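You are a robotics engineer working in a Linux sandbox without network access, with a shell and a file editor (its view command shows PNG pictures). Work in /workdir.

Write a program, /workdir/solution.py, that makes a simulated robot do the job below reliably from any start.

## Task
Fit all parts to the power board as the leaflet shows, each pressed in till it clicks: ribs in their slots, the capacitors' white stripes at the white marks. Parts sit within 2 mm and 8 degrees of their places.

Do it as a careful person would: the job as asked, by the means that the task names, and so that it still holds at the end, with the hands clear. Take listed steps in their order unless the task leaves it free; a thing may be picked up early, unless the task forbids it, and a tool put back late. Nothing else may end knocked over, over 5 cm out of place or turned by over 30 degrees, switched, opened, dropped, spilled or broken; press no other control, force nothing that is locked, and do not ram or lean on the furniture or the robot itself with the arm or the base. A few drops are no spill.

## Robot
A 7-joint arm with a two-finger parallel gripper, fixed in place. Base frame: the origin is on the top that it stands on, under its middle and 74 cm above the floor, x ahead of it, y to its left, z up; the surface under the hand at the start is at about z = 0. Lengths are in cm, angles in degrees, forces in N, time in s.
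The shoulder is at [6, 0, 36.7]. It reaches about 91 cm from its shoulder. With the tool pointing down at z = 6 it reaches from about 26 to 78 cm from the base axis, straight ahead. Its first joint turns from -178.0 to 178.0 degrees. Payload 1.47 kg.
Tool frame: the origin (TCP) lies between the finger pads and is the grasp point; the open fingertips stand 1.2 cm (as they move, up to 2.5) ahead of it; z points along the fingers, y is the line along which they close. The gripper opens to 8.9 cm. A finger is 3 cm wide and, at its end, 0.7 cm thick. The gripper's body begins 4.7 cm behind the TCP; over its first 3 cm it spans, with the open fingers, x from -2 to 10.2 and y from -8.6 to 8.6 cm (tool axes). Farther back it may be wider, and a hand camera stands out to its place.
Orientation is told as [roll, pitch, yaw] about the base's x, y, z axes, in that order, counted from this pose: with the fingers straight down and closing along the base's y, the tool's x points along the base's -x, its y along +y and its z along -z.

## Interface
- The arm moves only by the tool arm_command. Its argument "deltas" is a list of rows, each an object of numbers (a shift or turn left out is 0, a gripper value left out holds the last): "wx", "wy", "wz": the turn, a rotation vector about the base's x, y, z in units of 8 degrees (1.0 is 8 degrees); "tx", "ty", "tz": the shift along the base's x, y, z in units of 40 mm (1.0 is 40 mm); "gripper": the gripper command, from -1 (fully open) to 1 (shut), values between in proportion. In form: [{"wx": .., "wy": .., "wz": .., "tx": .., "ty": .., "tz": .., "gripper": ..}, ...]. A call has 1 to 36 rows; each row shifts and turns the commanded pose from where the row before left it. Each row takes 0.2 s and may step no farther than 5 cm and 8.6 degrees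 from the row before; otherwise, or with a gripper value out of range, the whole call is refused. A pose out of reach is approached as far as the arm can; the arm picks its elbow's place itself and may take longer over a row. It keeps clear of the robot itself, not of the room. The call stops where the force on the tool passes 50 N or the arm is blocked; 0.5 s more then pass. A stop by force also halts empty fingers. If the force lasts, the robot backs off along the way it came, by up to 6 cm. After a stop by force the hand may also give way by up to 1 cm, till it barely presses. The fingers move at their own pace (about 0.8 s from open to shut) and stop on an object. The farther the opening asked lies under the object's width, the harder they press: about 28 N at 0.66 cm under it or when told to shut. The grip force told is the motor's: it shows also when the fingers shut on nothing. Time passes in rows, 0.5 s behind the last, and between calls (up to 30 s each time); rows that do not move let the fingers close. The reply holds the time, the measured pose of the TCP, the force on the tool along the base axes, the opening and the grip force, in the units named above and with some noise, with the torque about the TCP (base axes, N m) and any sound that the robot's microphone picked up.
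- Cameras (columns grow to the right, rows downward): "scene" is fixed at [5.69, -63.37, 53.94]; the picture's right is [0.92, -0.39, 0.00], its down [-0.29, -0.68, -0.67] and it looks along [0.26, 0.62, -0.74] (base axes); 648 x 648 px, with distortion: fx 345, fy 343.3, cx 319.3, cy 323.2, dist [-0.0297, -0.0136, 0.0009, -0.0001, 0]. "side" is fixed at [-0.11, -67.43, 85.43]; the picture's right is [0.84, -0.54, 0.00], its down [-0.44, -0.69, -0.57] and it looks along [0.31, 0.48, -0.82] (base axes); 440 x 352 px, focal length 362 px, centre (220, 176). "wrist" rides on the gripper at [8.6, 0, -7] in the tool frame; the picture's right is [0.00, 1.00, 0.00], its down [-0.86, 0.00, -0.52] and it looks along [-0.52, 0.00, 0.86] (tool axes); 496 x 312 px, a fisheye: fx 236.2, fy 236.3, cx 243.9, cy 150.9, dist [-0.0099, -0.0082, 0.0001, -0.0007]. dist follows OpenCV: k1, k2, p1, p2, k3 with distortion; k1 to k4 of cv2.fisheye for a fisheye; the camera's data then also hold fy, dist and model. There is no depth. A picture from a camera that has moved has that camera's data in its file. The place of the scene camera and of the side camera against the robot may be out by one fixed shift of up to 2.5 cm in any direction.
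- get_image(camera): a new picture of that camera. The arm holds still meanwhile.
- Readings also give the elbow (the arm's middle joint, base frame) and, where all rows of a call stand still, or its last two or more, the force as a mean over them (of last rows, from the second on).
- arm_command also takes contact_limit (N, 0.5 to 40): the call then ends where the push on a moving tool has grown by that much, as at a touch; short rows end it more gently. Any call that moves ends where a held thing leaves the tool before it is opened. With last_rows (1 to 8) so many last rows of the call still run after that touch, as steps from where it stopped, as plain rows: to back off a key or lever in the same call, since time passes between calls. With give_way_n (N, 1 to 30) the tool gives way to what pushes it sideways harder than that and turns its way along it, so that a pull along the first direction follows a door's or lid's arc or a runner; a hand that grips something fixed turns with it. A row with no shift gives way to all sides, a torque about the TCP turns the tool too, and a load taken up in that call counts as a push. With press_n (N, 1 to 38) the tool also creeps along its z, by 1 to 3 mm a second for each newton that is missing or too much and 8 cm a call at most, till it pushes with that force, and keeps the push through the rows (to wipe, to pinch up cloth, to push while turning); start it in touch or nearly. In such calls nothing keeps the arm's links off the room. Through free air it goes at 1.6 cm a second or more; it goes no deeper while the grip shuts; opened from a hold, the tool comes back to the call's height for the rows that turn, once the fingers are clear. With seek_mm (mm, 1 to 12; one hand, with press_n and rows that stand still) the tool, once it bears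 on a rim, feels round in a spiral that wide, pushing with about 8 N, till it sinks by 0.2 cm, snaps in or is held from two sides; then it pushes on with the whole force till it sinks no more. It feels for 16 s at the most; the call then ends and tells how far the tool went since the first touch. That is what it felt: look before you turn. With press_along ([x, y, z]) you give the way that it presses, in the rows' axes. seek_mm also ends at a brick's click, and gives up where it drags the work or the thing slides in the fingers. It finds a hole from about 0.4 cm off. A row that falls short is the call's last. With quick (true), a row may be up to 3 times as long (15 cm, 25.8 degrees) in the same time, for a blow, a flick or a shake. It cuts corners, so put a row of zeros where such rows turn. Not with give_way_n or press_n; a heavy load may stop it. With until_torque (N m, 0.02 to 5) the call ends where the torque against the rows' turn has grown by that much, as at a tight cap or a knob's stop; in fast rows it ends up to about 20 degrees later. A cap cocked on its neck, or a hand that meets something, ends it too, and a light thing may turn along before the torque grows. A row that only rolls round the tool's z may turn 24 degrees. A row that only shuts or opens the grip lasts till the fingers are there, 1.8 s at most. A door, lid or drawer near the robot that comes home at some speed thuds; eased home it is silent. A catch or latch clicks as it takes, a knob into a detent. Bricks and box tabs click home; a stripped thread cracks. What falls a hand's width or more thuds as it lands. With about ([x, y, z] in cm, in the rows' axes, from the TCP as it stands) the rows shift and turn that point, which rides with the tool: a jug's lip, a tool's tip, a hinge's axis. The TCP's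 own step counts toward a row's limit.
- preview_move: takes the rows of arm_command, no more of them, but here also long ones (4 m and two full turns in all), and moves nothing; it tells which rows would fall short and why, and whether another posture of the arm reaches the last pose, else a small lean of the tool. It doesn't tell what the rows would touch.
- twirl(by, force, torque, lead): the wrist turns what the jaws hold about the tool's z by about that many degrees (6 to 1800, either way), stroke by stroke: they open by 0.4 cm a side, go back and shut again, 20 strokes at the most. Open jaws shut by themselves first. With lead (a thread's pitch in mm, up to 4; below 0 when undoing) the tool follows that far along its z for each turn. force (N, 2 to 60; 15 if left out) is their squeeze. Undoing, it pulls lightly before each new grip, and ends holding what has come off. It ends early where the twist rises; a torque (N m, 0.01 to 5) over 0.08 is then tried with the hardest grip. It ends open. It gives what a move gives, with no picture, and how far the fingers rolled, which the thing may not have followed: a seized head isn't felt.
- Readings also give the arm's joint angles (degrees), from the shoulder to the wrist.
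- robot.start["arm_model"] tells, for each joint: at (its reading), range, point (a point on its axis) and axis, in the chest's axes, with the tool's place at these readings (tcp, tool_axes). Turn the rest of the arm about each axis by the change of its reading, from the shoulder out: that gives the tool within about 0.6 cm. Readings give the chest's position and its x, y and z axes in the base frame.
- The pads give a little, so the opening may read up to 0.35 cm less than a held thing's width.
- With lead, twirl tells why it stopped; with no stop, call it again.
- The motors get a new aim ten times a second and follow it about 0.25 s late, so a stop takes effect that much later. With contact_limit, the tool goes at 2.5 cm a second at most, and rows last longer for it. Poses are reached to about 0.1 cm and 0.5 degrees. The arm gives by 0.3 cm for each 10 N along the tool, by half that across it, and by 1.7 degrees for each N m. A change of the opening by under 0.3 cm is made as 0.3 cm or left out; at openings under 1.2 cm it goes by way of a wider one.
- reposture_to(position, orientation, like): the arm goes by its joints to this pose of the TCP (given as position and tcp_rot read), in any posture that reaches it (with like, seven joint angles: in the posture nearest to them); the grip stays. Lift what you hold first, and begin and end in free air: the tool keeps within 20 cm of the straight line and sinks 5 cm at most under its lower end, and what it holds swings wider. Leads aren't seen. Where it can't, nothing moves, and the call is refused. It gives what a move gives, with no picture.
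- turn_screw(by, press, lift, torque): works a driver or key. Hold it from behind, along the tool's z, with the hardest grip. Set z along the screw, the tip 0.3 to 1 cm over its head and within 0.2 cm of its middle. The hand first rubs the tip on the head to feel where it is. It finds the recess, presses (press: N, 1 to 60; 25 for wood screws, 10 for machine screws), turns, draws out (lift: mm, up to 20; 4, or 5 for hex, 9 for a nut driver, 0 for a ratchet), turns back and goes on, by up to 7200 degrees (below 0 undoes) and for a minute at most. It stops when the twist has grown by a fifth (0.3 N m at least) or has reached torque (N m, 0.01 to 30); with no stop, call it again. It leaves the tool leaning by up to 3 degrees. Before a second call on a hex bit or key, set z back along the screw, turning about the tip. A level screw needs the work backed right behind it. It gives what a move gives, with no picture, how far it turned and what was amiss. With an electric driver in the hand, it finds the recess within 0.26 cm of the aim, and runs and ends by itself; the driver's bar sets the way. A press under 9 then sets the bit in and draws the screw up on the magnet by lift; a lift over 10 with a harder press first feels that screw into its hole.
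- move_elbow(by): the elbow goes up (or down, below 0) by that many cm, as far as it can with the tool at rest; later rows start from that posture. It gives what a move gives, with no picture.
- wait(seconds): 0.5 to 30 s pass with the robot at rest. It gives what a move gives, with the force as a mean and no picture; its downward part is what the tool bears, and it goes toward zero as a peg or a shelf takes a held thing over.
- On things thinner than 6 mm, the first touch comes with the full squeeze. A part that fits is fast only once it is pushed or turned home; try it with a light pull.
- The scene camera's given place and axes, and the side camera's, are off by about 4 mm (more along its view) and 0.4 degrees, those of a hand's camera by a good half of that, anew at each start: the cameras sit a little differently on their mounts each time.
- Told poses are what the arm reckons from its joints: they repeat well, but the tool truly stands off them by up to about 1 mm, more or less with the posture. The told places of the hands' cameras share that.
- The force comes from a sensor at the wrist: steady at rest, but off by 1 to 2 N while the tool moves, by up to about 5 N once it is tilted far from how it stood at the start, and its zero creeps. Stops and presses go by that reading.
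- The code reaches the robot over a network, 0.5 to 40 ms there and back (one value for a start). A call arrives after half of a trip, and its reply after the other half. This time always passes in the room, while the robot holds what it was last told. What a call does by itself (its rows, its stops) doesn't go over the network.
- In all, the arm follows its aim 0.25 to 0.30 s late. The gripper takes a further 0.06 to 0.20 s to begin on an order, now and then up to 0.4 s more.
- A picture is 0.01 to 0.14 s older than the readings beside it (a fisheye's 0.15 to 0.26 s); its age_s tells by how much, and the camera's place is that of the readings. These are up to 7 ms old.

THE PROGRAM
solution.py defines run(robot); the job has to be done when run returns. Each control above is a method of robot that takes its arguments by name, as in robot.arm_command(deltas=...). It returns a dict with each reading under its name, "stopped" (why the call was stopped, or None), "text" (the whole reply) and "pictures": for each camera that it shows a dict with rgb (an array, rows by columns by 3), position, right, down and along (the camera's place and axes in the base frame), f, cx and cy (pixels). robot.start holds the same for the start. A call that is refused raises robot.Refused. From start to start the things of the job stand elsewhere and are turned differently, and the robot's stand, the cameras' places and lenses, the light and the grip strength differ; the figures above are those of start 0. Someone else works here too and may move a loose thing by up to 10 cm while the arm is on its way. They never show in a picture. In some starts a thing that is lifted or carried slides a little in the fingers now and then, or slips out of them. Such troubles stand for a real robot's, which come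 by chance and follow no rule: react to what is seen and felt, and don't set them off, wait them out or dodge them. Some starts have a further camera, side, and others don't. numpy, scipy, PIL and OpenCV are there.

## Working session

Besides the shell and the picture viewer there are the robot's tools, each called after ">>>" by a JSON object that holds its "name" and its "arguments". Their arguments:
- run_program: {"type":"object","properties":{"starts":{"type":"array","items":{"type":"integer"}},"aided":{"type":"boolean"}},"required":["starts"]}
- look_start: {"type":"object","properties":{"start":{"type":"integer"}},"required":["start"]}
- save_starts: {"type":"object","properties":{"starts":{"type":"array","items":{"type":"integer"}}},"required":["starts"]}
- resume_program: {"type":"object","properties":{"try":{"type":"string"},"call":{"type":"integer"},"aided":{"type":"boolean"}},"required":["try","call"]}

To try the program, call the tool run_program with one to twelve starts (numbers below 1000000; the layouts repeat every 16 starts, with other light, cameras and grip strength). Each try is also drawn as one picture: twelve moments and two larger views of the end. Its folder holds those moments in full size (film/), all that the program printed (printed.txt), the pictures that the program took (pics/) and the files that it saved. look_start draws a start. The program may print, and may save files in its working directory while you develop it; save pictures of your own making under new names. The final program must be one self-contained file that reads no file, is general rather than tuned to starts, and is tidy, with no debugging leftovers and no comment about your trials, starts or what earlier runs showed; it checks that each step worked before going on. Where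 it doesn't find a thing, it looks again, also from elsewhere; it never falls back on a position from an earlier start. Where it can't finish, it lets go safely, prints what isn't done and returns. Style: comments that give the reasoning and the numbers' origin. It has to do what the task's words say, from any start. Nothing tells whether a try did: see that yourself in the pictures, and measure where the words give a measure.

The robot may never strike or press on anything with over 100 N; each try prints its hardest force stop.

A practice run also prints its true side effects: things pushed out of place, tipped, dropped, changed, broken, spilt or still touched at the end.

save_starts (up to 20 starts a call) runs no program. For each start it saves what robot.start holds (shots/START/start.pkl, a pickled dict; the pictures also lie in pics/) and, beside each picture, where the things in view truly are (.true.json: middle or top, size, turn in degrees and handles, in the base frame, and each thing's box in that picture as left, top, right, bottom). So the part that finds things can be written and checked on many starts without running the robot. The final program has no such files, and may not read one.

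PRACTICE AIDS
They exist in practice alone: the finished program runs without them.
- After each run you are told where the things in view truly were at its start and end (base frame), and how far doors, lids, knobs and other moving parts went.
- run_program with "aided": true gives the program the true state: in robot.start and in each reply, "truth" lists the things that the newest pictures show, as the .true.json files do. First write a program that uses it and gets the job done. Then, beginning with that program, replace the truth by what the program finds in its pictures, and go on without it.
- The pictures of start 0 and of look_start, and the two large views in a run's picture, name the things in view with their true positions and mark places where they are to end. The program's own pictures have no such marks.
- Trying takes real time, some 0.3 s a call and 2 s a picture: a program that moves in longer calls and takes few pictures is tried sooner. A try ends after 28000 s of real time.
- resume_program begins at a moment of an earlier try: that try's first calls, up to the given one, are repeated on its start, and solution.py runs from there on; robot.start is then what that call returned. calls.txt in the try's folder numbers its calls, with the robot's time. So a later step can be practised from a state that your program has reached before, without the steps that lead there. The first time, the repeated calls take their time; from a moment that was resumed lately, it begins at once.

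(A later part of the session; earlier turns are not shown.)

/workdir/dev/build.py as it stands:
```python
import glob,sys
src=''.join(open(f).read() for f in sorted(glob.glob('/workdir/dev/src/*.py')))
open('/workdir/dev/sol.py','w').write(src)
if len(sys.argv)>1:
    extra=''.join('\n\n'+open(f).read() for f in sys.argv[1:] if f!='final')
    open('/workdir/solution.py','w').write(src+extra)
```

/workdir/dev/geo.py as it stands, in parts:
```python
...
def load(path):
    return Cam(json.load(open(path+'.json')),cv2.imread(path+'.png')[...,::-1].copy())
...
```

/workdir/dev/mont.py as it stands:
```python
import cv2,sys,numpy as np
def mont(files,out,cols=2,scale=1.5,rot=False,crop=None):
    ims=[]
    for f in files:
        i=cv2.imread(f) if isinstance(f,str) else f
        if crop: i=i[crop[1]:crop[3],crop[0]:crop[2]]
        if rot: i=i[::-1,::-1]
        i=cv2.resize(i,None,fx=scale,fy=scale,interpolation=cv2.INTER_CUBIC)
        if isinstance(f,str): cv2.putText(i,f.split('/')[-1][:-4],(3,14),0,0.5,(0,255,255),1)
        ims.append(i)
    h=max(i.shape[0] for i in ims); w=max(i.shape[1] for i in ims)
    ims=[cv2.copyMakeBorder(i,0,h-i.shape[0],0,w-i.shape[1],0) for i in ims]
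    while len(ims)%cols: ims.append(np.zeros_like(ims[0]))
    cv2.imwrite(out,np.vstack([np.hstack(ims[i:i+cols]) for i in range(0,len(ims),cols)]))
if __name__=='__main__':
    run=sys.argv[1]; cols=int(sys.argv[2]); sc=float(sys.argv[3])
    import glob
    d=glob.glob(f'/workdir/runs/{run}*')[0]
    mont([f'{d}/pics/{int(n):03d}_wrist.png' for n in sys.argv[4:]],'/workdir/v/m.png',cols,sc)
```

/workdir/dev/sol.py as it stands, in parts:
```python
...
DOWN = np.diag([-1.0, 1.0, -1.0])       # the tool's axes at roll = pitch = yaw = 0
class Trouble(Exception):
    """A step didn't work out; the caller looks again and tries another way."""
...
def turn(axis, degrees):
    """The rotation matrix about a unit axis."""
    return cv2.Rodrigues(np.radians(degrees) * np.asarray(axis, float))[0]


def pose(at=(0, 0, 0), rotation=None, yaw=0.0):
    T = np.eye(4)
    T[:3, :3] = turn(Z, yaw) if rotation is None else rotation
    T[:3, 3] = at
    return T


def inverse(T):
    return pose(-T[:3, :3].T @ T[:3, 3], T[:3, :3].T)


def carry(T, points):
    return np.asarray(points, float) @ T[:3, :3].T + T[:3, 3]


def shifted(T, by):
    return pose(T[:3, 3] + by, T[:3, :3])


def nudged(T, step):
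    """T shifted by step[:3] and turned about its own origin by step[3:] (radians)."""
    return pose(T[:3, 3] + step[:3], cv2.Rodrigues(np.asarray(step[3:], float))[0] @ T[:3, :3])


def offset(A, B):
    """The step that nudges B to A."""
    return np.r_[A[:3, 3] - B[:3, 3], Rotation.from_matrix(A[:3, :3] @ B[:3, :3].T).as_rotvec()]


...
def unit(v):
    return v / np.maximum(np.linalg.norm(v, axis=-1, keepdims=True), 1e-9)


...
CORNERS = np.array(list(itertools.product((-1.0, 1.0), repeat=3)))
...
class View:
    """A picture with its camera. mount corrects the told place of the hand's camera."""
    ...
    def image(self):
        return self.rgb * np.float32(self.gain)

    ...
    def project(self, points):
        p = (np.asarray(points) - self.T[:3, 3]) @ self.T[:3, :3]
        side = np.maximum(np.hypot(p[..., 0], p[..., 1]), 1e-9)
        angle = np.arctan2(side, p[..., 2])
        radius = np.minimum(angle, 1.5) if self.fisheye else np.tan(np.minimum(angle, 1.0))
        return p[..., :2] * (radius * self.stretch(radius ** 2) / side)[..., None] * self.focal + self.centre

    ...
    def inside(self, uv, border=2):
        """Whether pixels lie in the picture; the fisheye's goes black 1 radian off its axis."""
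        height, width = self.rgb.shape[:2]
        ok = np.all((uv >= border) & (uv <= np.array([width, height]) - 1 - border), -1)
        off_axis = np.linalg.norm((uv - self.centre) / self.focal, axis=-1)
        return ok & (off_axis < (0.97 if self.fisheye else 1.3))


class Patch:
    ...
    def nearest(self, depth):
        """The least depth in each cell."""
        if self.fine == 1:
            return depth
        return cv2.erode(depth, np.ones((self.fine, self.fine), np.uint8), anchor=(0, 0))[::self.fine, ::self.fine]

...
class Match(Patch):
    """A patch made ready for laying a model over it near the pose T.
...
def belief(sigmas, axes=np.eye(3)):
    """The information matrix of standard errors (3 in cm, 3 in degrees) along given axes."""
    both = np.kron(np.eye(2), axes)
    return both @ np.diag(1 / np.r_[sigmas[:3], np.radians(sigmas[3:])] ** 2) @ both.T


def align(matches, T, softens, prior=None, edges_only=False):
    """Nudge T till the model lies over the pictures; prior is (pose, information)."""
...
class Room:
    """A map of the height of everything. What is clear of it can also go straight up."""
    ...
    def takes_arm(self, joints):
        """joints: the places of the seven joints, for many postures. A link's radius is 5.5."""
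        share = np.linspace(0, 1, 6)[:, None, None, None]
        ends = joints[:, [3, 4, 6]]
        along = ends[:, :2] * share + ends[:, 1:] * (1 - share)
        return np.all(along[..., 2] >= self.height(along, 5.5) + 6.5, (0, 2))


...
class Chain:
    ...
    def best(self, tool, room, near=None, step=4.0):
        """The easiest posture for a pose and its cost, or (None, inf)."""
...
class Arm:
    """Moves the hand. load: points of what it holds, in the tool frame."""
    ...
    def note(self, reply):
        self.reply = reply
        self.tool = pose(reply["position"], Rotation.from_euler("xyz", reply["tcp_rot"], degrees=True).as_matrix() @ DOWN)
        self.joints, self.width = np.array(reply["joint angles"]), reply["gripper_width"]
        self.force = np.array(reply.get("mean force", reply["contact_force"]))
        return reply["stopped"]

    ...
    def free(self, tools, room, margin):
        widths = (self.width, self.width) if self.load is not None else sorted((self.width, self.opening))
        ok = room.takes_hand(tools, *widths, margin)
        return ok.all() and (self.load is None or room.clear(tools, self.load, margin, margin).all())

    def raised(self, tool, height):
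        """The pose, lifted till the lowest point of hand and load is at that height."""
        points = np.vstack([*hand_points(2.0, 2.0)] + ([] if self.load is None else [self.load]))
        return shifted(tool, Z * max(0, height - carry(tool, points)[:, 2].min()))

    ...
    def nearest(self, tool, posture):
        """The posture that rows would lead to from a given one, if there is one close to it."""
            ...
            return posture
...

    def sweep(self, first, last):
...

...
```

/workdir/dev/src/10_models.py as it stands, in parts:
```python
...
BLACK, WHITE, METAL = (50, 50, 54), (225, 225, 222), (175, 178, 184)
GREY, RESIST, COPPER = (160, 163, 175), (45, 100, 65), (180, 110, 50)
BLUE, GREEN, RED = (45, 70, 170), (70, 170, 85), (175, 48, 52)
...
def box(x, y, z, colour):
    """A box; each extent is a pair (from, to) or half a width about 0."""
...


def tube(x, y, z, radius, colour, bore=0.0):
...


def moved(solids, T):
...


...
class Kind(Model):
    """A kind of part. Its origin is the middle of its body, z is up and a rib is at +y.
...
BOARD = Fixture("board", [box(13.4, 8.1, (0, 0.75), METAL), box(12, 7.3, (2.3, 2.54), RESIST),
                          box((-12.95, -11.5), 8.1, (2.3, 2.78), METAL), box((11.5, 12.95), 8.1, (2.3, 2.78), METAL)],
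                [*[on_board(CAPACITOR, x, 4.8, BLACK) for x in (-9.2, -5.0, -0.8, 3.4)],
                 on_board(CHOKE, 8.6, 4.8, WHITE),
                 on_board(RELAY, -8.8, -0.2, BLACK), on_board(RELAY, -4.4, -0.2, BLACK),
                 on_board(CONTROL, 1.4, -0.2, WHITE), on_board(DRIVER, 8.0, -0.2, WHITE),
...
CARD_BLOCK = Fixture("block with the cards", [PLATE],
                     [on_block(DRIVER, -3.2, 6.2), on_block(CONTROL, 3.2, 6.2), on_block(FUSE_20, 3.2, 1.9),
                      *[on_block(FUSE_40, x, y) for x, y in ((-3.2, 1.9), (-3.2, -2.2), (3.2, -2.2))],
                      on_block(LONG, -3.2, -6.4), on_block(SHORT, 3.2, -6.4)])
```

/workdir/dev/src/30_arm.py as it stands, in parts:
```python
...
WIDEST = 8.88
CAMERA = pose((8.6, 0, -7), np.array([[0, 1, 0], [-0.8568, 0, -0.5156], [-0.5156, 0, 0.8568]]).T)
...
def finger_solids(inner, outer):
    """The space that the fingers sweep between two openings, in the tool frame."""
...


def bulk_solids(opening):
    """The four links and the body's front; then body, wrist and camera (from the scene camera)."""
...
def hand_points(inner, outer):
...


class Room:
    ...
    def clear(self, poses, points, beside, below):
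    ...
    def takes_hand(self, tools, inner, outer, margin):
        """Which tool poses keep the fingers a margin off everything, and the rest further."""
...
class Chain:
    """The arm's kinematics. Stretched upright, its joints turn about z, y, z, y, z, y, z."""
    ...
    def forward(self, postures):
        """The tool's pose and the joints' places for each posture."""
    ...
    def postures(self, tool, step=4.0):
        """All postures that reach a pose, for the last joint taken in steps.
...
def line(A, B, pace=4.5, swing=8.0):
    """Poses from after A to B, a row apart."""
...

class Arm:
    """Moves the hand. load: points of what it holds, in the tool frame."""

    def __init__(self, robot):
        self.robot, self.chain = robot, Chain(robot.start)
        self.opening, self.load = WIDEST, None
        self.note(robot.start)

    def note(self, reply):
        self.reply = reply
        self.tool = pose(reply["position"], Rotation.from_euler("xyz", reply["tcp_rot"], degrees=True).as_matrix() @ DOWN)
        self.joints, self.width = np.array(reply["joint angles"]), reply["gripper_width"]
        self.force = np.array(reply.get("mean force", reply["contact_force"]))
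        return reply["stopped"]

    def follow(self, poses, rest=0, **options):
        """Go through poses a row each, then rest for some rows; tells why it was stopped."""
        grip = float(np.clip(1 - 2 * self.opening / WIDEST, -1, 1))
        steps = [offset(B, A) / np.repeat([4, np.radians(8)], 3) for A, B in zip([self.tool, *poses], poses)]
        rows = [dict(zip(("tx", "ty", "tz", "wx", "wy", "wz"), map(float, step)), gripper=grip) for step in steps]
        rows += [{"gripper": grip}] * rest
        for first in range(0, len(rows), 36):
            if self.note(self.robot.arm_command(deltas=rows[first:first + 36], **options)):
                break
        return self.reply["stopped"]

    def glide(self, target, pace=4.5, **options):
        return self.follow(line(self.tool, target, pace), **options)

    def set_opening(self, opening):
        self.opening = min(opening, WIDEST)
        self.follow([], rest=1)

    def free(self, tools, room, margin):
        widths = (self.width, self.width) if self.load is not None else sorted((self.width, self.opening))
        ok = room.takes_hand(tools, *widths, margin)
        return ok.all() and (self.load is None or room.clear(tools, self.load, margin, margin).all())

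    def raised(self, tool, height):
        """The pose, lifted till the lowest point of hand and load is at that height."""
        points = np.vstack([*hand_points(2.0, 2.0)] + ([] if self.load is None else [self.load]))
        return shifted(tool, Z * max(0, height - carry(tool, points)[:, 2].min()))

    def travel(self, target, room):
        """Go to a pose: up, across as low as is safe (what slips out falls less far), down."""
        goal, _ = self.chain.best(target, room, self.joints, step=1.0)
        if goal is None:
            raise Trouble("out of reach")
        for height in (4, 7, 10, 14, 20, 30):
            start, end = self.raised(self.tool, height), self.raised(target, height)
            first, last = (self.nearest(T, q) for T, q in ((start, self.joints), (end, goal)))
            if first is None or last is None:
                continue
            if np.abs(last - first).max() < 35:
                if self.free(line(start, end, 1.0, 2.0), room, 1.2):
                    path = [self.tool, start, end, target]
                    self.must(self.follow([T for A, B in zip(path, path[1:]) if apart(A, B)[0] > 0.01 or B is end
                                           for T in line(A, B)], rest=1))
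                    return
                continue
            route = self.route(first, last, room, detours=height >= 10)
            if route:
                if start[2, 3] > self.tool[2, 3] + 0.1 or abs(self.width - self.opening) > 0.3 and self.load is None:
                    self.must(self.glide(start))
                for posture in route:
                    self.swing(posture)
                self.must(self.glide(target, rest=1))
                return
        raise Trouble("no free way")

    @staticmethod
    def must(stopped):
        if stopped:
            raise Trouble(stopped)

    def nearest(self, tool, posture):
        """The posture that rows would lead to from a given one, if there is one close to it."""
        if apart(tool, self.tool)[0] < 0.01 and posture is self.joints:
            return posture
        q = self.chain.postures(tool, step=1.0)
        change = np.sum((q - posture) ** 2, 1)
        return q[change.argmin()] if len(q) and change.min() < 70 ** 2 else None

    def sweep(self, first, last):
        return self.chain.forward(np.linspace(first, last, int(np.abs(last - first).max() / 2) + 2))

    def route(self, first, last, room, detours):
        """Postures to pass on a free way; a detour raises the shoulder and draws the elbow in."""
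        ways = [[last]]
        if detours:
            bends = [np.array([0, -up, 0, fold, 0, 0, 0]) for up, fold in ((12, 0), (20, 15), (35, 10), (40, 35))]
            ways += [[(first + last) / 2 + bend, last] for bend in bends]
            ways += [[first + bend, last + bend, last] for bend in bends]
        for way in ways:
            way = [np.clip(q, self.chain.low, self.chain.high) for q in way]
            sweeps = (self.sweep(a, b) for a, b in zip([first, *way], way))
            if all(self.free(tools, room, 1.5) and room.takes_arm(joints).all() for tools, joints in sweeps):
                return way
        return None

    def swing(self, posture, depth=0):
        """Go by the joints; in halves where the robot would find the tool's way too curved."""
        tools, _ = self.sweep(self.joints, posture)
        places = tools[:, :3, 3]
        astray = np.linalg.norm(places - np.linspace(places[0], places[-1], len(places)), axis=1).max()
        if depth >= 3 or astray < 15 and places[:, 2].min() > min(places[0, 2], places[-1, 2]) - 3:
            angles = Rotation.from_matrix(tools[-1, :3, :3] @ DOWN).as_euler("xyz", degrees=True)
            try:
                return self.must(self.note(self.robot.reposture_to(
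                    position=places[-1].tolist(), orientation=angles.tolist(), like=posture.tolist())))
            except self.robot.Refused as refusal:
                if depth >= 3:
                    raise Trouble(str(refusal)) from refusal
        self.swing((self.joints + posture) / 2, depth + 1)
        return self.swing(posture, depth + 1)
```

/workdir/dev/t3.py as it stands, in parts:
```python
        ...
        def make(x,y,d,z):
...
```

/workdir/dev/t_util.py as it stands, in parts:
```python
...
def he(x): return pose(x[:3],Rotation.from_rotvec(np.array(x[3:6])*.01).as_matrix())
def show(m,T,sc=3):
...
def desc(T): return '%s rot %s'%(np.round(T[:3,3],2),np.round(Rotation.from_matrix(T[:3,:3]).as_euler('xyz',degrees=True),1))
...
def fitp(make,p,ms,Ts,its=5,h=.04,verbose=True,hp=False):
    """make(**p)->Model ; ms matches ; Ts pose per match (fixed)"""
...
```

View /workdir/v/m.png

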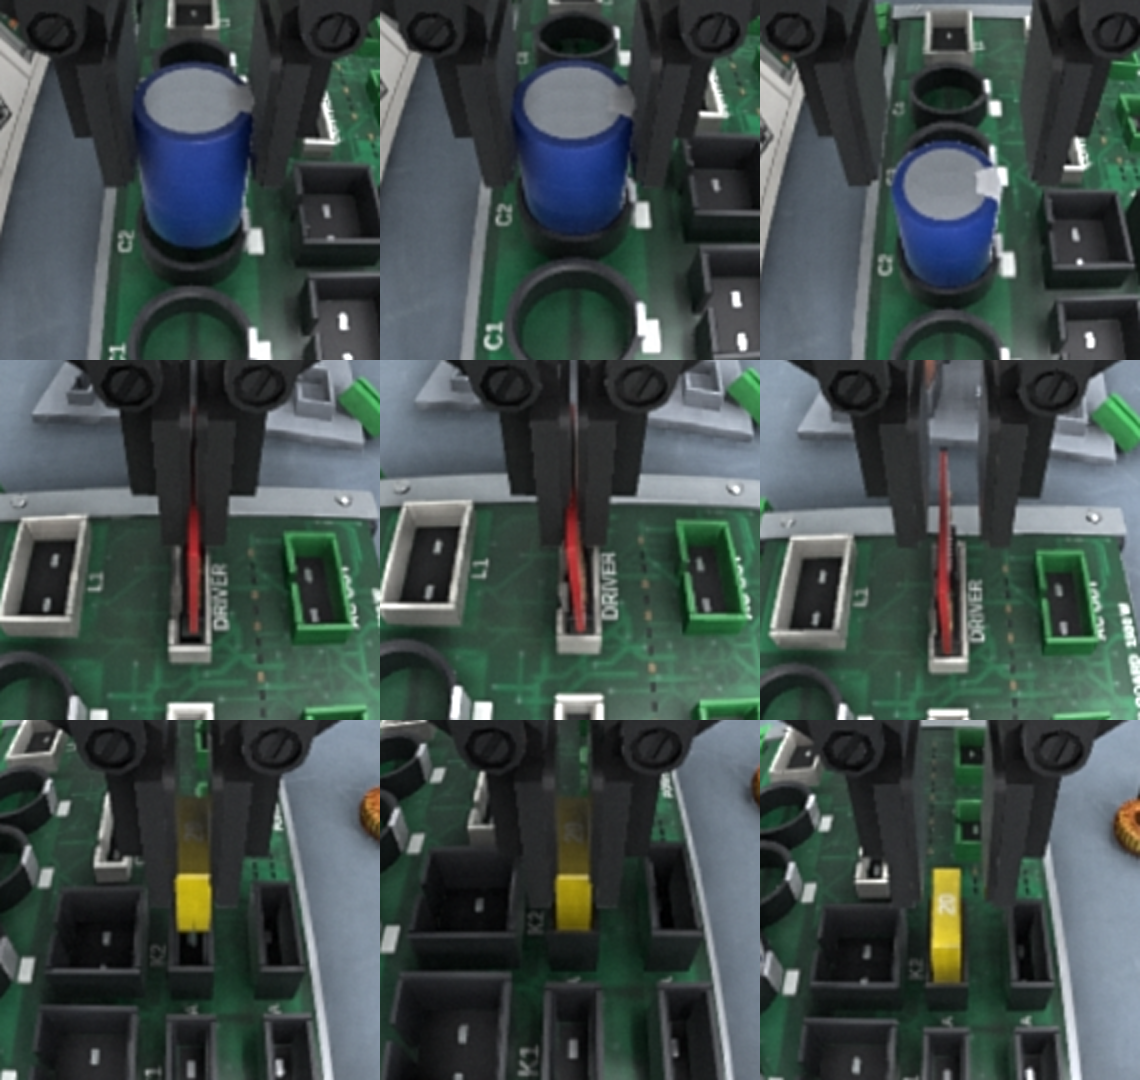

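```bash
cd /workdir/dev && grep -n get_image ../runs/005_start15/calls.txt | tr '\n' ' ' | sed 's/s get_image//g' && cat > x2.py <<'E'
import pickle
def run(robot):
    st=dict(pickle.load(open('/workdir/shots/15/start.pkl','rb'))); st.update(robot.start); robot.start=st
    a=Arm(robot); a.opening=0; T0=a.tool.copy()
    def row(dx=0,dy=0,dz=0,n=1,rest=0,tag='',**kw):
        t=a.reply['time_s']; a.note(robot.arm_command(deltas=[dict(tx=dx/4/n,ty=dy/4/n,tz=dz/4/n,gripper=1)]*n+[dict(gripper=1)]*rest,**kw))
        extra=[l for l in a.reply['text'].split('\n') if not l.startswith(('time_s','position','tcp_rot','contact_f','mean f','ft_t','gripper_w','grip_f','joint','elbow','chest'))]
        print(tag,(dx,dy,dz),kw,np.round(offset(a.tool,T0)*[1,1,1,57,57,57],2),np.round(a.force,1),'%.1fs'%(a.reply['time_s']-t),extra or '')
    row(rest=2); row(rest=2); row(dz=1,rest=2); row(dz=-1,rest=2); row(dz=1,n=5,rest=2); row(dz=-1,n=5,rest=2)
    for d in (.03,.03,.03,.03,-.03,-.03,-.03,-.03,-.03,-.03,.1,-.1,.2,-.2,.06): row(dx=d,rest=1)
    for d in (.05,.05,.05,-.05,-.05,-.05,-.05,-.05,.1): row(dy=d,rest=1)
    row(dz=-1,n=8,contact_limit=3)
    row(rest=4,press_n=10); row(rest=4,press_n=20); row(rest=4,press_n=30); row(rest=4,press_n=38); print(list(a.reply))
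    o=robot.get_image(camera='wrist'); print([(t['centre'],t['yaw'],t['tilt']) for t in o['truth'] if t['name']=='capacitor'])
E
python3 build.py x2.py
```

```text
5:5 6.0  8:8 8.5  10:10 9.7  15:15 15.2  42:42 46.9  45:45 49.9  48:48 53.4  51:51 56.6  54:54 60.6  58:58 66.4  61:61 69.8  64:64 73.0  69:69 78.3  72:72 80.7  74:74 81.9  81:81 89.8  84:84 92.2  86:86 93.5  90:90 97.5  117:117 128.4  120:120 132.0  124:124 136.2  127:127 138.6  129:129 139.8  134:134 146.8  161:161 180.3  164:164 183.4  
```

>>> {"name": "resume_program", "arguments": {"try": "005_start15", "call": 14, "aided": true}}

```text
start 15: the program ran to its end; ended at 56 s after 36 calls; force stops 0; side effects: pb cap is still touched; picture: runs/006_start15/film.png
truly, at the start (base frame, cm): capacitor middle [65.8, -52.0, 1.5], turned 67.0 degrees; capacitor middle [59.8, -39.0, 3.4], turned 125.0 degrees; capacitor middle [51.2, -38.6, 1.5], turned 0.0 degrees; capacitor middle [70.5, -28.7, 1.5], turned 169.0 degrees; ring choke middle [30.7, -20.0, 0.9], turned 38.0 degrees; relay middle [47.1, -10.9, 1.3], turned 22.0 degrees; relay middle [47.8, -21.4, 1.3], turned -127.0 degrees; control card middle [5.7, -38.8, 3.2], turned 171.0 degrees; driver card middle [12.0, -39.8, 3.2], turned 171.0 degrees; orange fuse middle [12.7, -35.4, 2.6], turned 171.0 degrees; orange fuse middle [7.0, -30.5, 2.6], turned 171.0 degrees; yellow fuse middle [6.4, -34.4, 2.6], turned 171.0 degrees; orange fuse middle [13.3, -31.4, 2.6], turned 171.0 degrees; short terminal block middle [15.0, -23.9, 1.5], turned 147.0 degrees; long terminal block middle [23.0, -44.1, 1.1], turned -179.0 degrees; power board leaflet middle [37.0, -56.8, 13.3], turned -180.0 degrees
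truly, at the end (base frame, cm): capacitor middle [65.8, -52.0, 1.5], turned 67.0 degrees; capacitor middle [41.2, -38.9, 5.3], turned 180.0 degrees; capacitor middle [51.2, -38.6, 1.5], turned 0.0 degrees; capacitor middle [70.5, -28.7, 1.5], turned 169.0 degrees; ring choke middle [30.7, -20.0, 0.9], turned 38.0 degrees; relay middle [47.1, -10.9, 1.3], turned 22.0 degrees; relay middle [47.8, -21.4, 1.3], turned -127.0 degrees; control card middle [5.7, -38.8, 3.2], turned 171.0 degrees; driver card middle [12.0, -39.8, 3.2], turned 171.0 degrees; orange fuse middle [12.7, -35.4, 2.6], turned 171.0 degrees; orange fuse middle [7.0, -30.5, 2.6], turned 171.0 degrees; yellow fuse middle [6.4, -34.4, 2.6], turned 171.0 degrees; orange fuse middle [13.3, -31.4, 2.6], turned 171.0 degrees; short terminal block middle [15.0, -23.9, 1.5], turned 147.0 degrees; long terminal block middle [23.0, -44.1, 1.1], turned -179.0 degrees; power board leaflet middle [37.0, -56.8, 13.3], turned -180.0 degrees
   -0.1 ] [ 0.1  0.  -0.4] 1.0s 
 (-0.03, 0, 0) {} [ 0.09  0.01  0.04  0.   -0.   -0.1 ] [ 0.2  0.  -0.3] 1.0s 
 (-0.03, 0, 0) {} [-0.02 -0.01  0.02  0.   -0.   -0.1 ] [ 0.2 -0.1 -0.1] 1.0s 
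 (-0.03, 0, 0) {} [-0.01 -0.01  0.02  0.   -0.   -0.1 ] [ 0.1 -0.1 -0.2] 1.0s 
 (-0.03, 0, 0) {} [-0.01 -0.01  0.02  0.   -0.   -0.1 ] [ 0.3 -0.1 -0.2] 1.0s 
 (-0.03, 0, 0) {} [-0.01 -0.01  0.02  0.   -0.   -0.1 ] [ 0.2 -0.2 -0.3] 1.0s 
 (0.1, 0, 0) {} [-0.01 -0.01  0.02  0.   -0.   -0.1 ] [ 0.2 -0.1 -0.1] 0.9s 
 (-0.1, 0, 0) {} [-0.01 -0.01  0.02  0.   -0.   -0.1 ] [ 0.2 -0.1 -0.1] 1.0s 
 (0.2, 0, 0) {} [ 0.1   0.02  0.    0.   -0.   -0.1 ] [ 0.2 -0.4 -0.2] 1.0s 
 (-0.2, 0, 0) {} [-0.04  0.02 -0.01  0.   -0.   -0.1 ] [ 0.1 -0.1 -0.2] 1.0s 
 (0.06, 0, 0) {} [-0.03  0.02  0.    0.   -0.   -0.1 ] [ 0.  -0.1 -0.3] 1.0s 
 (0, 0.05, 0) {} [-0.03  0.02  0.    0.   -0.   -0.1 ] [ 0.  -0.1 -0.2] 1.0s 
 (0, 0.05, 0) {} [-0.04  0.14  0.07  0.    0.    0.  ] [ 0.1 -0.2 -0.3] 1.0s 
 (0, 0.05, 0) {} [-0.05  0.13  0.07  0.   -0.   -0.1 ] [ 0.  -0.1 -0.4] 1.0s 
 (0, -0.05, 0) {} [-0.04  0.13  0.07  0.   -0.   -0.1 ] [ 0.  -0.1 -0.4] 1.0s 
 (0, -0.05, 0) {} [-0.03  0.03  0.05  0.   -0.   -0.1 ] [-0.1 -0.2 -0.3] 1.0s 
 (0, -0.05, 0) {} [-0.03  0.04  0.05  0.   -0.   -0.1 ] [ 0.  -0.2 -0.3] 1.0s 
 (0, -0.05, 0) {} [-0.03 -0.09  0.02  0.   -0.   -0.1 ] [ 0.1 -0.1 -0.3] 1.0s 
 (0, -0.05, 0) {} [-0.03 -0.08  0.03  0.   -0.   -0.1 ] [ 0.2 -0.2 -0.4] 1.0s 
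 (0, 0.1, 0) {} [-0.02  0.04  0.01  0.    0.    0.  ] [ 0.  -0.2 -0.5] 1.0s 
 (0, 0, -1) {'contact_limit': 3} [ 0.04 -0.05 -0.68  0.   -0.   -0.1 ] [ 0.1 -0.4  0. ] 2.2s ["stopped in row 8: the force on the tool changed by as much as was asked; the commanded pose now lies on the row's line, as far along as the tool got"]
 (0, 0, 0) {'press_n': 10} [-0.03 -0.08 -1.11 -0.    0.3  -0.1 ] [-2.8  1.4  6.6] 1.6s 
 (0, 0, 0) {'press_n': 20} [ 0.21 -0.12 -1.28  0.1   0.    0.  ] [-4.4  4.8 17. ] 1.6s 
 (0, 0, 0) {'press_n': 30} [ 0.36 -0.1  -1.84  0.   -0.3   0.1 ] [-5.   7.7 24.9] 1.6s 
 (0, 0, 0) {'press_n': 38} [ 0.53 -0.08 -3.08  0.   -0.4   0.1 ] [-3.5  8.2 27.3] 1.6s 
['stopped', 'text', 'time_s', 'position', 'tcp_rot', 'contact_force', 'mean force', 'ft_torque', 'gripper_width', 'grip_force', 'joint angles', 'elbow', "joints allow a turn about the tool's z of", 'chest position', 'chest axes', 'truth', 'pictures']
[([65.8, -52.0, 1.5], 67.0, 90), ([41.2, -38.9, 5.3], 180.0, 6), ([51.2, -38.6, 1.5], 0.0, 90), ([70.5, -28.7, 1.5], 169.0, 90)]
```

```bash
cd /workdir && head -12 runs/006_start15/printed.txt | cut -c1-200
```

```text
 (0, 0, 0) {} [ 0.   -0.01  0.02  0.   -0.   -0.1 ] [-0.  -0.2 -0.3] 1.2s 
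 (0, 0, 0) {} [ 0.   -0.01  0.01  0.   -0.   -0.1 ] [-0.  -0.2 -0.3] 1.2s 
 (0, 0, 1) {} [-0.02  0.03  0.98  0.   -0.   -0.1 ] [-0.  -0.1 -0.3] 1.2s 
 (0, 0, -1) {} [-0.01 -0.04  0.06  0.   -0.   -0.1 ] [-0.1 -0.1 -0.6] 1.2s 
 (0, 0, 1) {} [ 0.   -0.01  1.06  0.   -0.   -0.1 ] [-0.2 -0.2 -0.4] 2.0s 
 (0, 0, -1) {} [ 0.   -0.02  0.03  0.   -0.   -0.1 ] [ 0.   0.1 -0.4] 2.0s 
 (0.03, 0, 0) {} [ 0.   -0.02  0.03  0.   -0.   -0.1 ] [ 0.   0.1 -0.5] 1.0s 
 (0.03, 0, 0) {} [0.1  0.   0.04 0.   0.   0.  ] [ 0.2 -0.1 -0.2] 1.0s 
 (0.03, 0, 0) {} [ 0.09  0.01  0.04  0.   -0.   -0.1 ] [ 0.1 -0.1 -0.3] 1.0s 
 (0.03, 0, 0) {} [ 0.09  0.01  0.04  0.   -0.   -0.1 ] [ 0.2  0.1 -0.3] 1.0s 
 (-0.03, 0, 0) {} [ 0.09  0.01  0.04  0.   -0.   -0.1 ] [ 0.1  0.  -0.4] 1.0s 
 (-0.03, 0, 0) {} [ 0.09  0.01  0.04  0.   -0.   -0.1 ] [ 0.2  0.  -0.3] 1.0s 
```

```bash
cd /workdir/dev && cat > xh.py <<'E'
import pickle
def setup(robot,start):
    st=dict(pickle.load(open(f'/workdir/shots/{start}/start.pkl','rb'))); st.update(robot.start); robot.start=st
    a=Arm(robot); a.opening=0; T0=a.tool.copy()
    def row(dx=0,dy=0,dz=0,n=1,rest=0,g=1,**kw):
        t=a.reply['time_s']; a.note(robot.arm_command(deltas=[dict(tx=dx/4/n,ty=dy/4/n,tz=dz/4/n,gripper=g)]*n+[dict(gripper=g)]*rest,**kw))
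        extra=[l[:150] for l in a.reply['text'].split('\n') if not l.startswith(('time_s','position','tcp_rot','contact_f','mean f','ft_t','gripper_w','grip_f','joint','elbow','chest'))]
        print((dx,dy,dz),kw,np.round(offset(a.tool,T0)*[1,1,1,57,57,57],2),np.round(a.force,1),a.width,'%.1fs'%(a.reply['time_s']-t),extra or '')
    def tr(name,p):
        o=robot.get_image(camera='wrist'); print('   TRUE',[(t['centre'],t['yaw'],t['tilt']) for t in o['truth'] if t['name']==name and np.hypot(t['centre'][0]-p[0],t['centre'][1]-p[1])<3])
    return a,row,tr
E
cat > x2.py <<'E'
def run(robot):
    a,row,tr=setup(robot,15); p=(41,-38.8); n='capacitor'
    row(dz=-1,n=8,contact_limit=3)
    for f in (8,14,20): row(rest=6,press_n=f,give_way_n=1); tr(n,p)
    row(g=.1,rest=1); tr(n,p); row(dz=3,g=.1); row(g=.75,rest=1); row(dz=-2.5,n=16,g=.75,contact_limit=3); tr(n,p)
    for f in (15,25,32,38): row(rest=6,g=.75,press_n=f,give_way_n=1)
    tr(n,p)
    for i in range(3): row(dz=-.12,rest=1,g=.75)
    row(dz=3,g=.75); tr(n,p)
E
python3 build.py xh.py x2.py
```

```text
(no output)
```

>>> {"name": "resume_program", "arguments": {"try": "005_start15", "call": 14, "aided": true}}

```text
start 15: the program ran to its end; ended at 41 s after 23 calls; force stops 0; side effects: none; picture: runs/007_start15/film.png
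truly, at the start (base frame, cm): capacitor middle [65.8, -52.0, 1.5], turned 67.0 degrees; capacitor middle [59.8, -39.0, 3.4], turned 125.0 degrees; capacitor middle [51.2, -38.6, 1.5], turned 0.0 degrees; capacitor middle [70.5, -28.7, 1.5], turned 169.0 degrees; ring choke middle [30.7, -20.0, 0.9], turned 38.0 degrees; relay middle [47.1, -10.9, 1.3], turned 22.0 degrees; relay middle [47.8, -21.4, 1.3], turned -127.0 degrees; control card middle [5.7, -38.8, 3.2], turned 171.0 degrees; driver card middle [12.0, -39.8, 3.2], turned 171.0 degrees; orange fuse middle [12.7, -35.4, 2.6], turned 171.0 degrees; orange fuse middle [7.0, -30.5, 2.6], turned 171.0 degrees; yellow fuse middle [6.4, -34.4, 2.6], turned 171.0 degrees; orange fuse middle [13.3, -31.4, 2.6], turned 171.0 degrees; short terminal block middle [15.0, -23.9, 1.5], turned 147.0 degrees; long terminal block middle [23.0, -44.1, 1.1], turned -179.0 degrees; power board leaflet middle [37.0, -56.8, 13.3], turned -180.0 degrees
truly, at the end (base frame, cm): capacitor middle [65.8, -52.0, 1.5], turned 67.0 degrees; capacitor middle [40.9, -38.8, 4.9], turned -180.0 degrees; capacitor middle [51.2, -38.6, 1.5], turned 0.0 degrees; capacitor middle [70.5, -28.7, 1.5], turned 169.0 degrees; ring choke middle [30.7, -20.0, 0.9], turned 38.0 degrees; relay middle [47.1, -10.9, 1.3], turned 22.0 degrees; relay middle [47.8, -21.4, 1.3], turned -127.0 degrees; control card middle [5.7, -38.8, 3.2], turned 171.0 degrees; driver card middle [12.0, -39.8, 3.2], turned 171.0 degrees; orange fuse middle [12.7, -35.4, 2.6], turned 171.0 degrees; orange fuse middle [7.0, -30.5, 2.6], turned 171.0 degrees; yellow fuse middle [6.4, -34.4, 2.6], turned 171.0 degrees; orange fuse middle [13.3, -31.4, 2.6], turned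 171.0 degrees; short terminal block middle [15.0, -23.9, 1.5], turned 147.0 degrees; long terminal block middle [23.0, -44.1, 1.1], turned -179.0 degrees; power board leaflet middle [37.0, -56.8, 13.3], turned -180.0 degrees
(0, 0, -1) {'contact_limit': 3} [ 0.06 -0.03 -0.66  0.   -0.   -0.1 ] [ 0.1 -0.4  0.4] 3.0 2.3s ["stopped in row 8: the force on the tool changed by as much as was asked; the commanded pose now lies on the row's line, as far along as the tool got"]
(0, 0, 0) {'press_n': 8, 'give_way_n': 1} [-0.1  -0.1  -0.91  0.1   0.   -0.1 ] [-1.3  0.4  5.6] 3.0 2.0s 
   TRUE [([41.0, -38.9, 5.7], -180.0, 1)]
(0, 0, 0) {'press_n': 14, 'give_way_n': 1} [-0.07 -0.12 -1.17  0.2   0.2  -0.1 ] [-1.3  0.6 10.9] 3.0 2.0s 
   TRUE [([41.0, -38.9, 5.4], -180.0, 0)]
(0, 0, 0) {'press_n': 20, 'give_way_n': 1} [-0.06 -0.11 -1.27  0.3   0.2  -0.1 ] [-1.   0.6 17.4] 3.0 2.1s 
   TRUE [([41.0, -38.9, 5.3], -180.0, 1)]
(0, 0, 0) {} [-0.06 -0.1  -1.27  0.3   0.1  -0.1 ] [-0.1 -0.  -0. ] 3.97 1.6s 
   TRUE [([41.0, -38.9, 5.3], -180.0, 1)]
(0, 0, 3) {} [-0.54  0.41  0.41  1.19  0.7  -0.1 ] [ 0.  -0.1  0. ] 3.97 1.0s 
(0, 0, 0) {} [-0.54  0.41  0.45  1.19  0.7  -0.1 ] [-0.1 -0.3  0.4] 1.07 1.4s 
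(0, 0, -2.5) {'contact_limit': 3} [-0.53  0.4   0.44  1.19  0.7  -0.1 ] [0.1 0.1 0.6] 1.05 1.2s ["stopped in row 3: the force on the tool changed by as much as was asked; the commanded pose now lies on the row's line, as far along as the tool got"]
   TRUE [([41.0, -38.9, 5.4], -180.0, 0)]
(0, 0, 0) {'press_n': 15, 'give_way_n': 1} [-0.44  0.27  0.4   0.9   0.7  -0.2 ] [-1.5  1.3 13.1] 1.05 2.0s 
(0, 0, 0) {'press_n': 25, 'give_way_n': 1} [-0.54  0.35 -0.03  0.9   0.4  -0.2 ] [-2.1  1.8 21.2] 1.11 2.0s ['heard: snap']
(0, 0, 0) {'press_n': 32, 'give_way_n': 1} [-0.58  0.39 -0.04  0.3  -0.1  -0.1 ] [-1.6  1.3 30.6] 1.07 2.0s 
(0, 0, 0) {'press_n': 38, 'give_way_n': 1} [-0.59  0.38 -0.05  0.5  -0.5  -0.2 ] [-0.6  0.4 36.8] 1.15 2.0s 
   TRUE [([41.0, -38.9, 4.9], -180.0, 1)]
(0, 0, -0.12) {} [-0.59  0.39 -0.05  0.5  -0.5  -0.2 ] [-0.1  0.  39.7] 1.15 1.0s 
(0, 0, -0.12) {} [-0.59  0.37 -0.05  0.6  -0.4  -0.19] [-1.1  2.  42.5] 1.2 1.0s 
(0, 0, -0.12) {} [-0.59  0.38 -0.05  0.5  -0.5  -0.2 ] [-1.6  1.7 44.1] 1.2 1.0s 
(0, 0, 3) {} [-1.65  1.45  0.04  2.09  0.79 -0.31] [ 0.2 -0.2  0. ] 1.07 0.8s 
   TRUE [([40.9, -38.8, 4.9], -180.0, 4)]
```

```bash
cd /workdir/dev
cat > t5.py <<'E'
from t_util import *
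L=pickle.load(open('/workdir/runs/005_start15/log.pkl','rb'))
class R: start=pickle.load(open('/workdir/shots/15/start.pkl','rb'))
a=Arm(R); a.note(L[14][2]); print(a.joints)
room=Room([box((-15,13),(-14,20),(0,10),GREY),box((15,58),(-67,-52),(0,26),GREY)]+moved(BOARD.hull,pose((36.01,-34.03,0),yaw=180)))
P=pose((47.1,-10.9,1.2),turn(Z,22)@turn(X,90)); G=inverse(P)@a.tool; T=shifted(pose((50,2,1.9),yaw=90)@G,2*Z)
goal,c=a.chain.best(T,room,a.joints,1.); print(goal,c)
a.load=carry(inverse(G),CORNERS*1.5)
for h in(4,10,20):
    s,e=a.raised(a.tool,h),a.raised(T,h); f,l=a.nearest(s,a.joints),a.nearest(e,goal); print(h,f,l)
    tools,j=a.sweep(f,l); print(tools[::6,:3,3].round(0).tolist(),a.free(tools,room,1.5),room.takes_arm(j).all())
E
python3 t5.py
```

```text
[ -68.5   70.    45.9   92.7  -15.1   73.6 -131.5]
[  56.047   65.513  -52.029  152.946  -21.796  -65.38  -121.   ] 4.426226270266427
4 [ -70.846   65.236   49.053   95.428  -13.386   76.237 -130.   ] [  64.845   74.94   -62.44   152.894  -28.487  -69.781 -106.   ]
[[48.0, -13.0, 7.0], [47.0, -8.0, -0.0], [44.0, -4.0, -7.0], [41.0, -2.0, -12.0], [37.0, -2.0, -16.0], [35.0, -4.0, -18.0], [34.0, -6.0, -19.0], [34.0, -8.0, -18.0], [36.0, -10.0, -16.0], [39.0, -10.0, -12.0], [43.0, -9.0, -7.0], [46.0, -5.0, -1.0], [48.0, -0.0, 5.0]] False False
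10 [ -74.091   59.235   53.726   97.633  -10.553   80.521 -128.   ] [ 73.623  91.839 -82.187 152.98  -42.298 -81.968 -83.   ]
[[48.0, -13.0, 13.0], [47.0, -8.0, 4.0], [44.0, -5.0, -4.0], [40.0, -3.0, -10.0], [36.0, -4.0, -16.0], [32.0, -6.0, -19.0], [29.0, -9.0, -20.0], [28.0, -13.0, -20.0], [30.0, -16.0, -18.0], [33.0, -18.0, -15.0], [37.0, -18.0, -10.0], [42.0, -16.0, -4.0], [46.0, -11.0, 2.0], [48.0, -4.0, 9.0]] False False
20 [ -77.646   49.441   59.754   96.957   -3.667   89.296 -126.   ] NoneTraceback (most recent call last):
  File "/workdir/dev/t5.py", line 11, in <module>
    tools,j=a.sweep(f,l); print(tools[::6,:3,3].round(0).tolist(),a.free(tools,room,1.5),room.takes_arm(j).all())
            ~~~~~~~^^^^^
  File "/workdir/dev/sol.py", line 809, in sweep
    return self.chain.forward(np.linspace(first, last, int(np.abs(last - first).max() / 2) + 2))
                                                                  ~~~~~^~~~~~~
TypeError: unsupported operand type(s) for -: 'NoneType' and 'float'
```

```bash
cd /workdir/dev && python3 - <<'E'
s=open('src/30_arm.py').read()
i=s.index('class Arm:')
s=s[:i]+'''class Arm:
    """Moves the hand. aim: the commanded pose. load: points of what it holds (tool frame)."""

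    def __init__(self, robot):
        self.robot, self.chain = robot, Chain(robot.start)
        self.opening, self.load = WIDEST, None
        self.note(robot.start)
        self.aim = self.tool

    def note(self, reply):
        turned = Rotation.from_euler("xyz", reply["tcp_rot"], degrees=True).as_matrix()
        self.tool, self.joints = pose(reply["position"], turned @ DOWN), np.array(reply["joint angles"])
        self.width, self.grip = reply["gripper_width"], reply["grip_force"]
        self.force = np.array(reply.get("mean force", reply["contact_force"]))
        self.heard = " ".join(row for row in reply["text"].splitlines() if row.startswith("heard"))
        self.stopped = reply["stopped"]

    def follow(self, poses, rest=0, **options):
        """Go through poses a row each, then rest for some rows; tells why it was stopped."""
        grip = float(np.clip(1 - 2 * self.opening / WIDEST, -1, 1))
        steps = [offset(B, A) / np.repeat([4, np.radians(8)], 3) for A, B in zip([self.aim, *poses], poses)]
        rows = [dict(zip(("tx", "ty", "tz", "wx", "wy", "wz"), map(float, step)), gripper=grip) for step in steps]
        rows += [{"gripper": grip}] * rest
        for first in range(0, len(rows), 36):
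            self.note(self.robot.arm_command(deltas=rows[first:first + 36], **options))
            if self.stopped:
                break
        self.aim = self.tool if self.stopped or "press_n" in options else [self.aim, *poses][-1]
        return self.stopped

    def glide(self, target, pace=4.5, **options):
        return self.follow(line(self.aim, target, pace), **options)

    def settle(self, target):
        """Correct what is off by more than the arm's own steps allow (0.12 cm, 0.5 degrees)."""
        for _ in range(3):
            error = offset(self.tool, target)
            off = np.abs(error) > np.repeat([0.085, np.radians(0.45)], 3)
            if not off.any():
                break
            self.aim = nudged(target, np.where(off, error, offset(self.aim, target)))
            self.must(self.glide(target, rest=1))

    def set_opening(self, opening):
        self.opening = min(opening, WIDEST)
        self.follow([], rest=1)

    def press(self, force, rest=6, **options):
        """Push down. A push alone makes the arm creep outward, so it gives way sideways."""
        return self.follow([], rest=rest, press_n=force, press_along=[0, 0, -1], give_way_n=1, **options)

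    @staticmethod
    def must(stopped):
        if stopped:
            raise Trouble(stopped)

    def free(self, tools, room, margin):
        widths = (self.width, self.width) if self.load is not None else sorted((self.width, self.opening))
        ok = room.takes_hand(tools, *widths, margin)
        return ok.all() and (self.load is None or room.clear(tools, self.load, margin, margin).all())

    def raised(self, tool, height):
        """The pose, lifted till the lowest point of hand and load is at that height."""
        points = np.vstack([*hand_points(2.0, 2.0)] + ([] if self.load is None else [self.load]))
        return shifted(tool, Z * max(0, height - carry(tool, points)[:, 2].min()))

    def travel(self, target, room):
        """Go to a pose: up, across as low as is safe (what slips out falls less far), down."""
        goal, _ = self.chain.best(target, room, self.joints, step=1.0)
        if goal is None:
            raise Trouble("out of reach")
        for height in (2, 4, 7, 10, 14, 20, 30):
            start, end = self.raised(self.tool, height), self.raised(target, height)
            first, last = self.nearest(start, self.joints), self.nearest(end, goal)
            if first is None or last is None:
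                continue
            lift = [*line(self.aim, start)] if start[2, 3] > self.tool[2, 3] + 0.1 else []
            straight = self.nearest(end, first)
            if straight is not None and np.abs(straight - first).max() < 35 and np.abs(straight - last).max() < 25:
                if self.free(line(start, end, 1.0, 2.0), room, 1.2):
                    down = [*line(end, target)] if end[2, 3] > target[2, 3] + 0.01 else []
                    return self.must(self.follow(lift + [*line(start, end)] + down, rest=1))
                continue
            route = self.route(first, last, room, halvings=int(height // 5))
            if route:
                if lift or self.load is None and abs(self.width - self.opening) > 0.3:
                    self.must(self.follow(lift, rest=1))
                for posture in route:
                    self.swing(posture)
                return self.must(self.glide(target, rest=1))
        raise Trouble("no free way")

    def nearest(self, tool, posture):
        """The posture that rows would lead to from a given one, if there is one close to it."""
        q = self.chain.postures(tool, step=1.0)
        change = np.sum((q - posture) ** 2, 1)
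        return q[change.argmin()] if len(q) and change.min() < 70 ** 2 else None

    def sweep(self, first, last):
        return self.chain.forward(np.linspace(first, last, int(np.abs(last - first).max() / 2) + 2))

    def route(self, first, last, room, halvings):
        """Postures to pass on a free way. Where the tool would dip or swing wide between two,
        a third is put in that keeps it on an arc round the shoulder."""
        tools, joints = self.sweep(first, last)
        if self.free(tools, room, 1.5) and room.takes_arm(joints).all():
            return [last]
        if halvings <= 0 or not self.free(tools[[0, -1]], room, 1.5):
            return None
        ends = tools[[0, -1], :3, 3] - self.chain.shoulder
        radius = np.clip(np.hypot(ends[:, 0], ends[:, 1]).mean() - 4, 35, 55)
        place = self.chain.shoulder + np.r_[radius * unit(unit(ends[:, :2]).sum(0)), ends[:, 2].max() + 3]
        middle = (first + last) / 2
        for _ in range(8):
            places = self.chain.forward(middle + np.vstack([np.zeros(7), np.eye(7)]))[0][:, :3, 3]
            step = np.linalg.lstsq((places[1:] - places[0]).T, place - places[0], rcond=0.1)[0]
            middle = np.clip(middle + np.clip(step, -15, 15), self.chain.low, self.chain.high)
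        before = self.route(first, middle, room, min(halvings, 3) - 1)
        after = before and self.route(middle, last, room, min(halvings, 3) - 1)
        return after and before + after

    def swing(self, posture, depth=0):
        """Go by the joints; in halves where the robot would find the tool's way too curved."""
        tools, _ = self.sweep(self.joints, posture)
        places = tools[:, :3, 3]
        astray = np.linalg.norm(places - np.linspace(places[0], places[-1], len(places)), axis=1).max()
        if depth >= 3 or astray < 15 and places[:, 2].min() > min(places[0, 2], places[-1, 2]) - 3:
            angles = Rotation.from_matrix(tools[-1, :3, :3] @ DOWN).as_euler("xyz", degrees=True)
            try:
                self.note(self.robot.reposture_to(position=places[-1].tolist(), orientation=angles.tolist(),
                                                  like=posture.tolist()))
                self.aim = self.tool if self.stopped else tools[-1]
                return self.must(self.stopped)
            except self.robot.Refused as refusal:
                if depth >= 3:
                    raise Trouble(str(refusal)) from refusal
        self.swing((self.joints + posture) / 2, depth + 1)
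        return self.swing(posture, depth + 1)
'''
s=s.replace('''    def note(self, reply):
        turned''','''    def note(self, reply):
        self.reply = reply
        turned''')
open('src/30_arm.py','w').write(s)
E
python3 build.py; cat > t6.py <<'E'
from t_util import *
M=he(np.load('he15.npy'))
def load(path,tags):
    out=[]
    for l in pickle.load(open('/workdir/runs/'+path,'rb')):
        if l[0] in tags:
            v=View(l[1],M,.85); w=l[2]['gripper_width']; tool=v.told@inverse(CAMERA)
            v.hand=moved(finger_solids(w,w)+bulk_solids(w)[:5],tool); out.append(v)
    return out
def run(name,make,p,V,T,hue,oth=(),n=3,sel=(0,1,2),prior=None):
    mk=lambda **q:Kind(name,(1,1,1),(0,1),hue,make(**q),(1,1,1))
    for it in range(n):
        ms=[Match(v,mk(**p),T,oth,fine=3,slack=.2) for v in V if v.inside(v.project(T[:3,3]),15)]
        f=align(ms,T,[.5,0,0],prior=prior); T=f.T
        p=fitp(mk,p,ms,[T]*len(ms),3,verbose=it==n-1)
    for m in ms: m.model=mk(**p)
    print(name,desc(T),round(f.share,2),len(ms))
    return [show(ms[i],T,min(3,130/ms[i].image.shape[1])) for i in sel]
if __name__=='__main__':
  ims=[]
  def relay(foot,rib,proud,rib_top,rib_foot,bx,by,wide,thin,hy,top,tip):
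    return [box(1.4,hy,(foot,top),BLACK),box(rib,(1.1,proud),(rib_foot,rib_top),WHITE)]+[box((x-wide,x+wide),(y-thin,y+thin),(tip,foot),METAL) for x in(-bx,bx) for y in(-by,by)]
  T=pose((47.1,-10.9,1.2),turn(Z,22)@turn(X,90))
  ims+=run('relay',relay,dict(foot=-1.1,rib=.16,proud=1.4,rib_top=1.8,rib_foot=-1.1,bx=.75,by=.7,wide=.3,thin=.05,hy=1.2,top=1.9,tip=-1.9),load('003_start15/log.pkl',['relay'])+load('005_start15/log.pkl',['relay lying']),T,'black',sel=(8,9,10))
  def choke(foot,deck,hub,outer,inner,thick,px,py,bx,by,c,ci):
    ring=[tube(0,0,(-thick+c,thick-c),outer,COPPER,inner),tube(0,0,(-thick,thick),outer-c*.8,COPPER,inner+ci)]
    return [box(bx,by,(foot,deck),BLACK),*moved(ring,pose((0,0,hub),turn(X,90)))]+[box((x-.08,x+.08),(y-.08,y+.08),(-2.4,foot),METAL) for x in(-px,px) for y in(-py,py)]
  T=pose((30.7,-20,.9),turn(Z,38)@turn(X,93))
  ims+=run('choke',choke,dict(foot=-2,deck=-1.05,hub=.68,outer=1.7,inner=.62,thick=.8,px=1.3,py=.5,bx=1.9,by=1,c=.3,ci=.15),load('005_start15/log.pkl',['ring choke lying'])+load('004_start15/log.pkl',['ring choke lying'])+load('003_start15/log.pkl',['choke']),T,'copper',prior=(T,belief([.03,.03,.03,.5,.5,.5])))
  def card(y0,y1,plug,edge,c0,c1,cx,cy,w):
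    return [box(w,(y0,y1),(edge,2.3),RED),box(2.2,.35,(-2.3,plug),BLACK),box(cx,(cy,0),(c0,c1),BLACK),box((-1.35,-1.05),(.35,.55),(-2.3,plug),METAL)]
  B=pose((9.82,-32.88,0),yaw=171); T=B@CARD_BLOCK.sockets[0].seat; print(desc(T))
  ims+=run('card',card,dict(y0=-.1,y1=.1,plug=-1.3,edge=-1.3,c0=-.25,c1=.65,cx=.8,cy=-.3,w=2.6),load('003_start15/log.pkl',['blockB'])+load('005_start15/log.pkl',['card hover','card pre']),T,'red',moved(CARD_BLOCK.solids,B),sel=(0,2,4,5,7,8))
  mont(ims,'/workdir/v/m.png',3,1)
E
time python3 t6.py
```

```text
0.0901 {'foot': -1.063, 'rib': 0.171, 'proud': 1.442, 'rib_top': 1.775, 'rib_foot': -1.026, 'bx': 0.814, 'by': 0.598, 'wide': 0.312, 'thin': 0.049, 'hy': 1.199, 'top': 1.845, 'tip': -1.984} last step 0.002
relay [ 47.1  -10.86   1.19] rot [89.8  0.2 22.1] 0.16 11
0.0951 {'foot': -2.003, 'deck': -1.133, 'hub': 0.607, 'outer': 1.784, 'inner': 0.778, 'thick': 0.721, 'px': 1.326, 'py': 0.409, 'bx': 1.914, 'by': 0.973, 'c': 0.321, 'ci': 0.024} last step 0.001
choke [ 30.67 -19.87   0.87] rot [94.1  0.6 38.8] 0.27 11
[ 12.01 -39.5    3.2 ] rot [  0.   0. 171.]
0.0876 {'y0': -0.108, 'y1': 0.113, 'plug': -1.139, 'edge': -1.071, 'c0': -0.486, 'c1': 0.711, 'cx': 0.951, 'cy': -0.44, 'w': 2.583} last step 0.002
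card [ 12.08 -39.59   3.24] rot [  0.3  -0.1 171.5] 0.26 10
real	1m2.928s
user	1m37.057s
sys	0m0.571s
```

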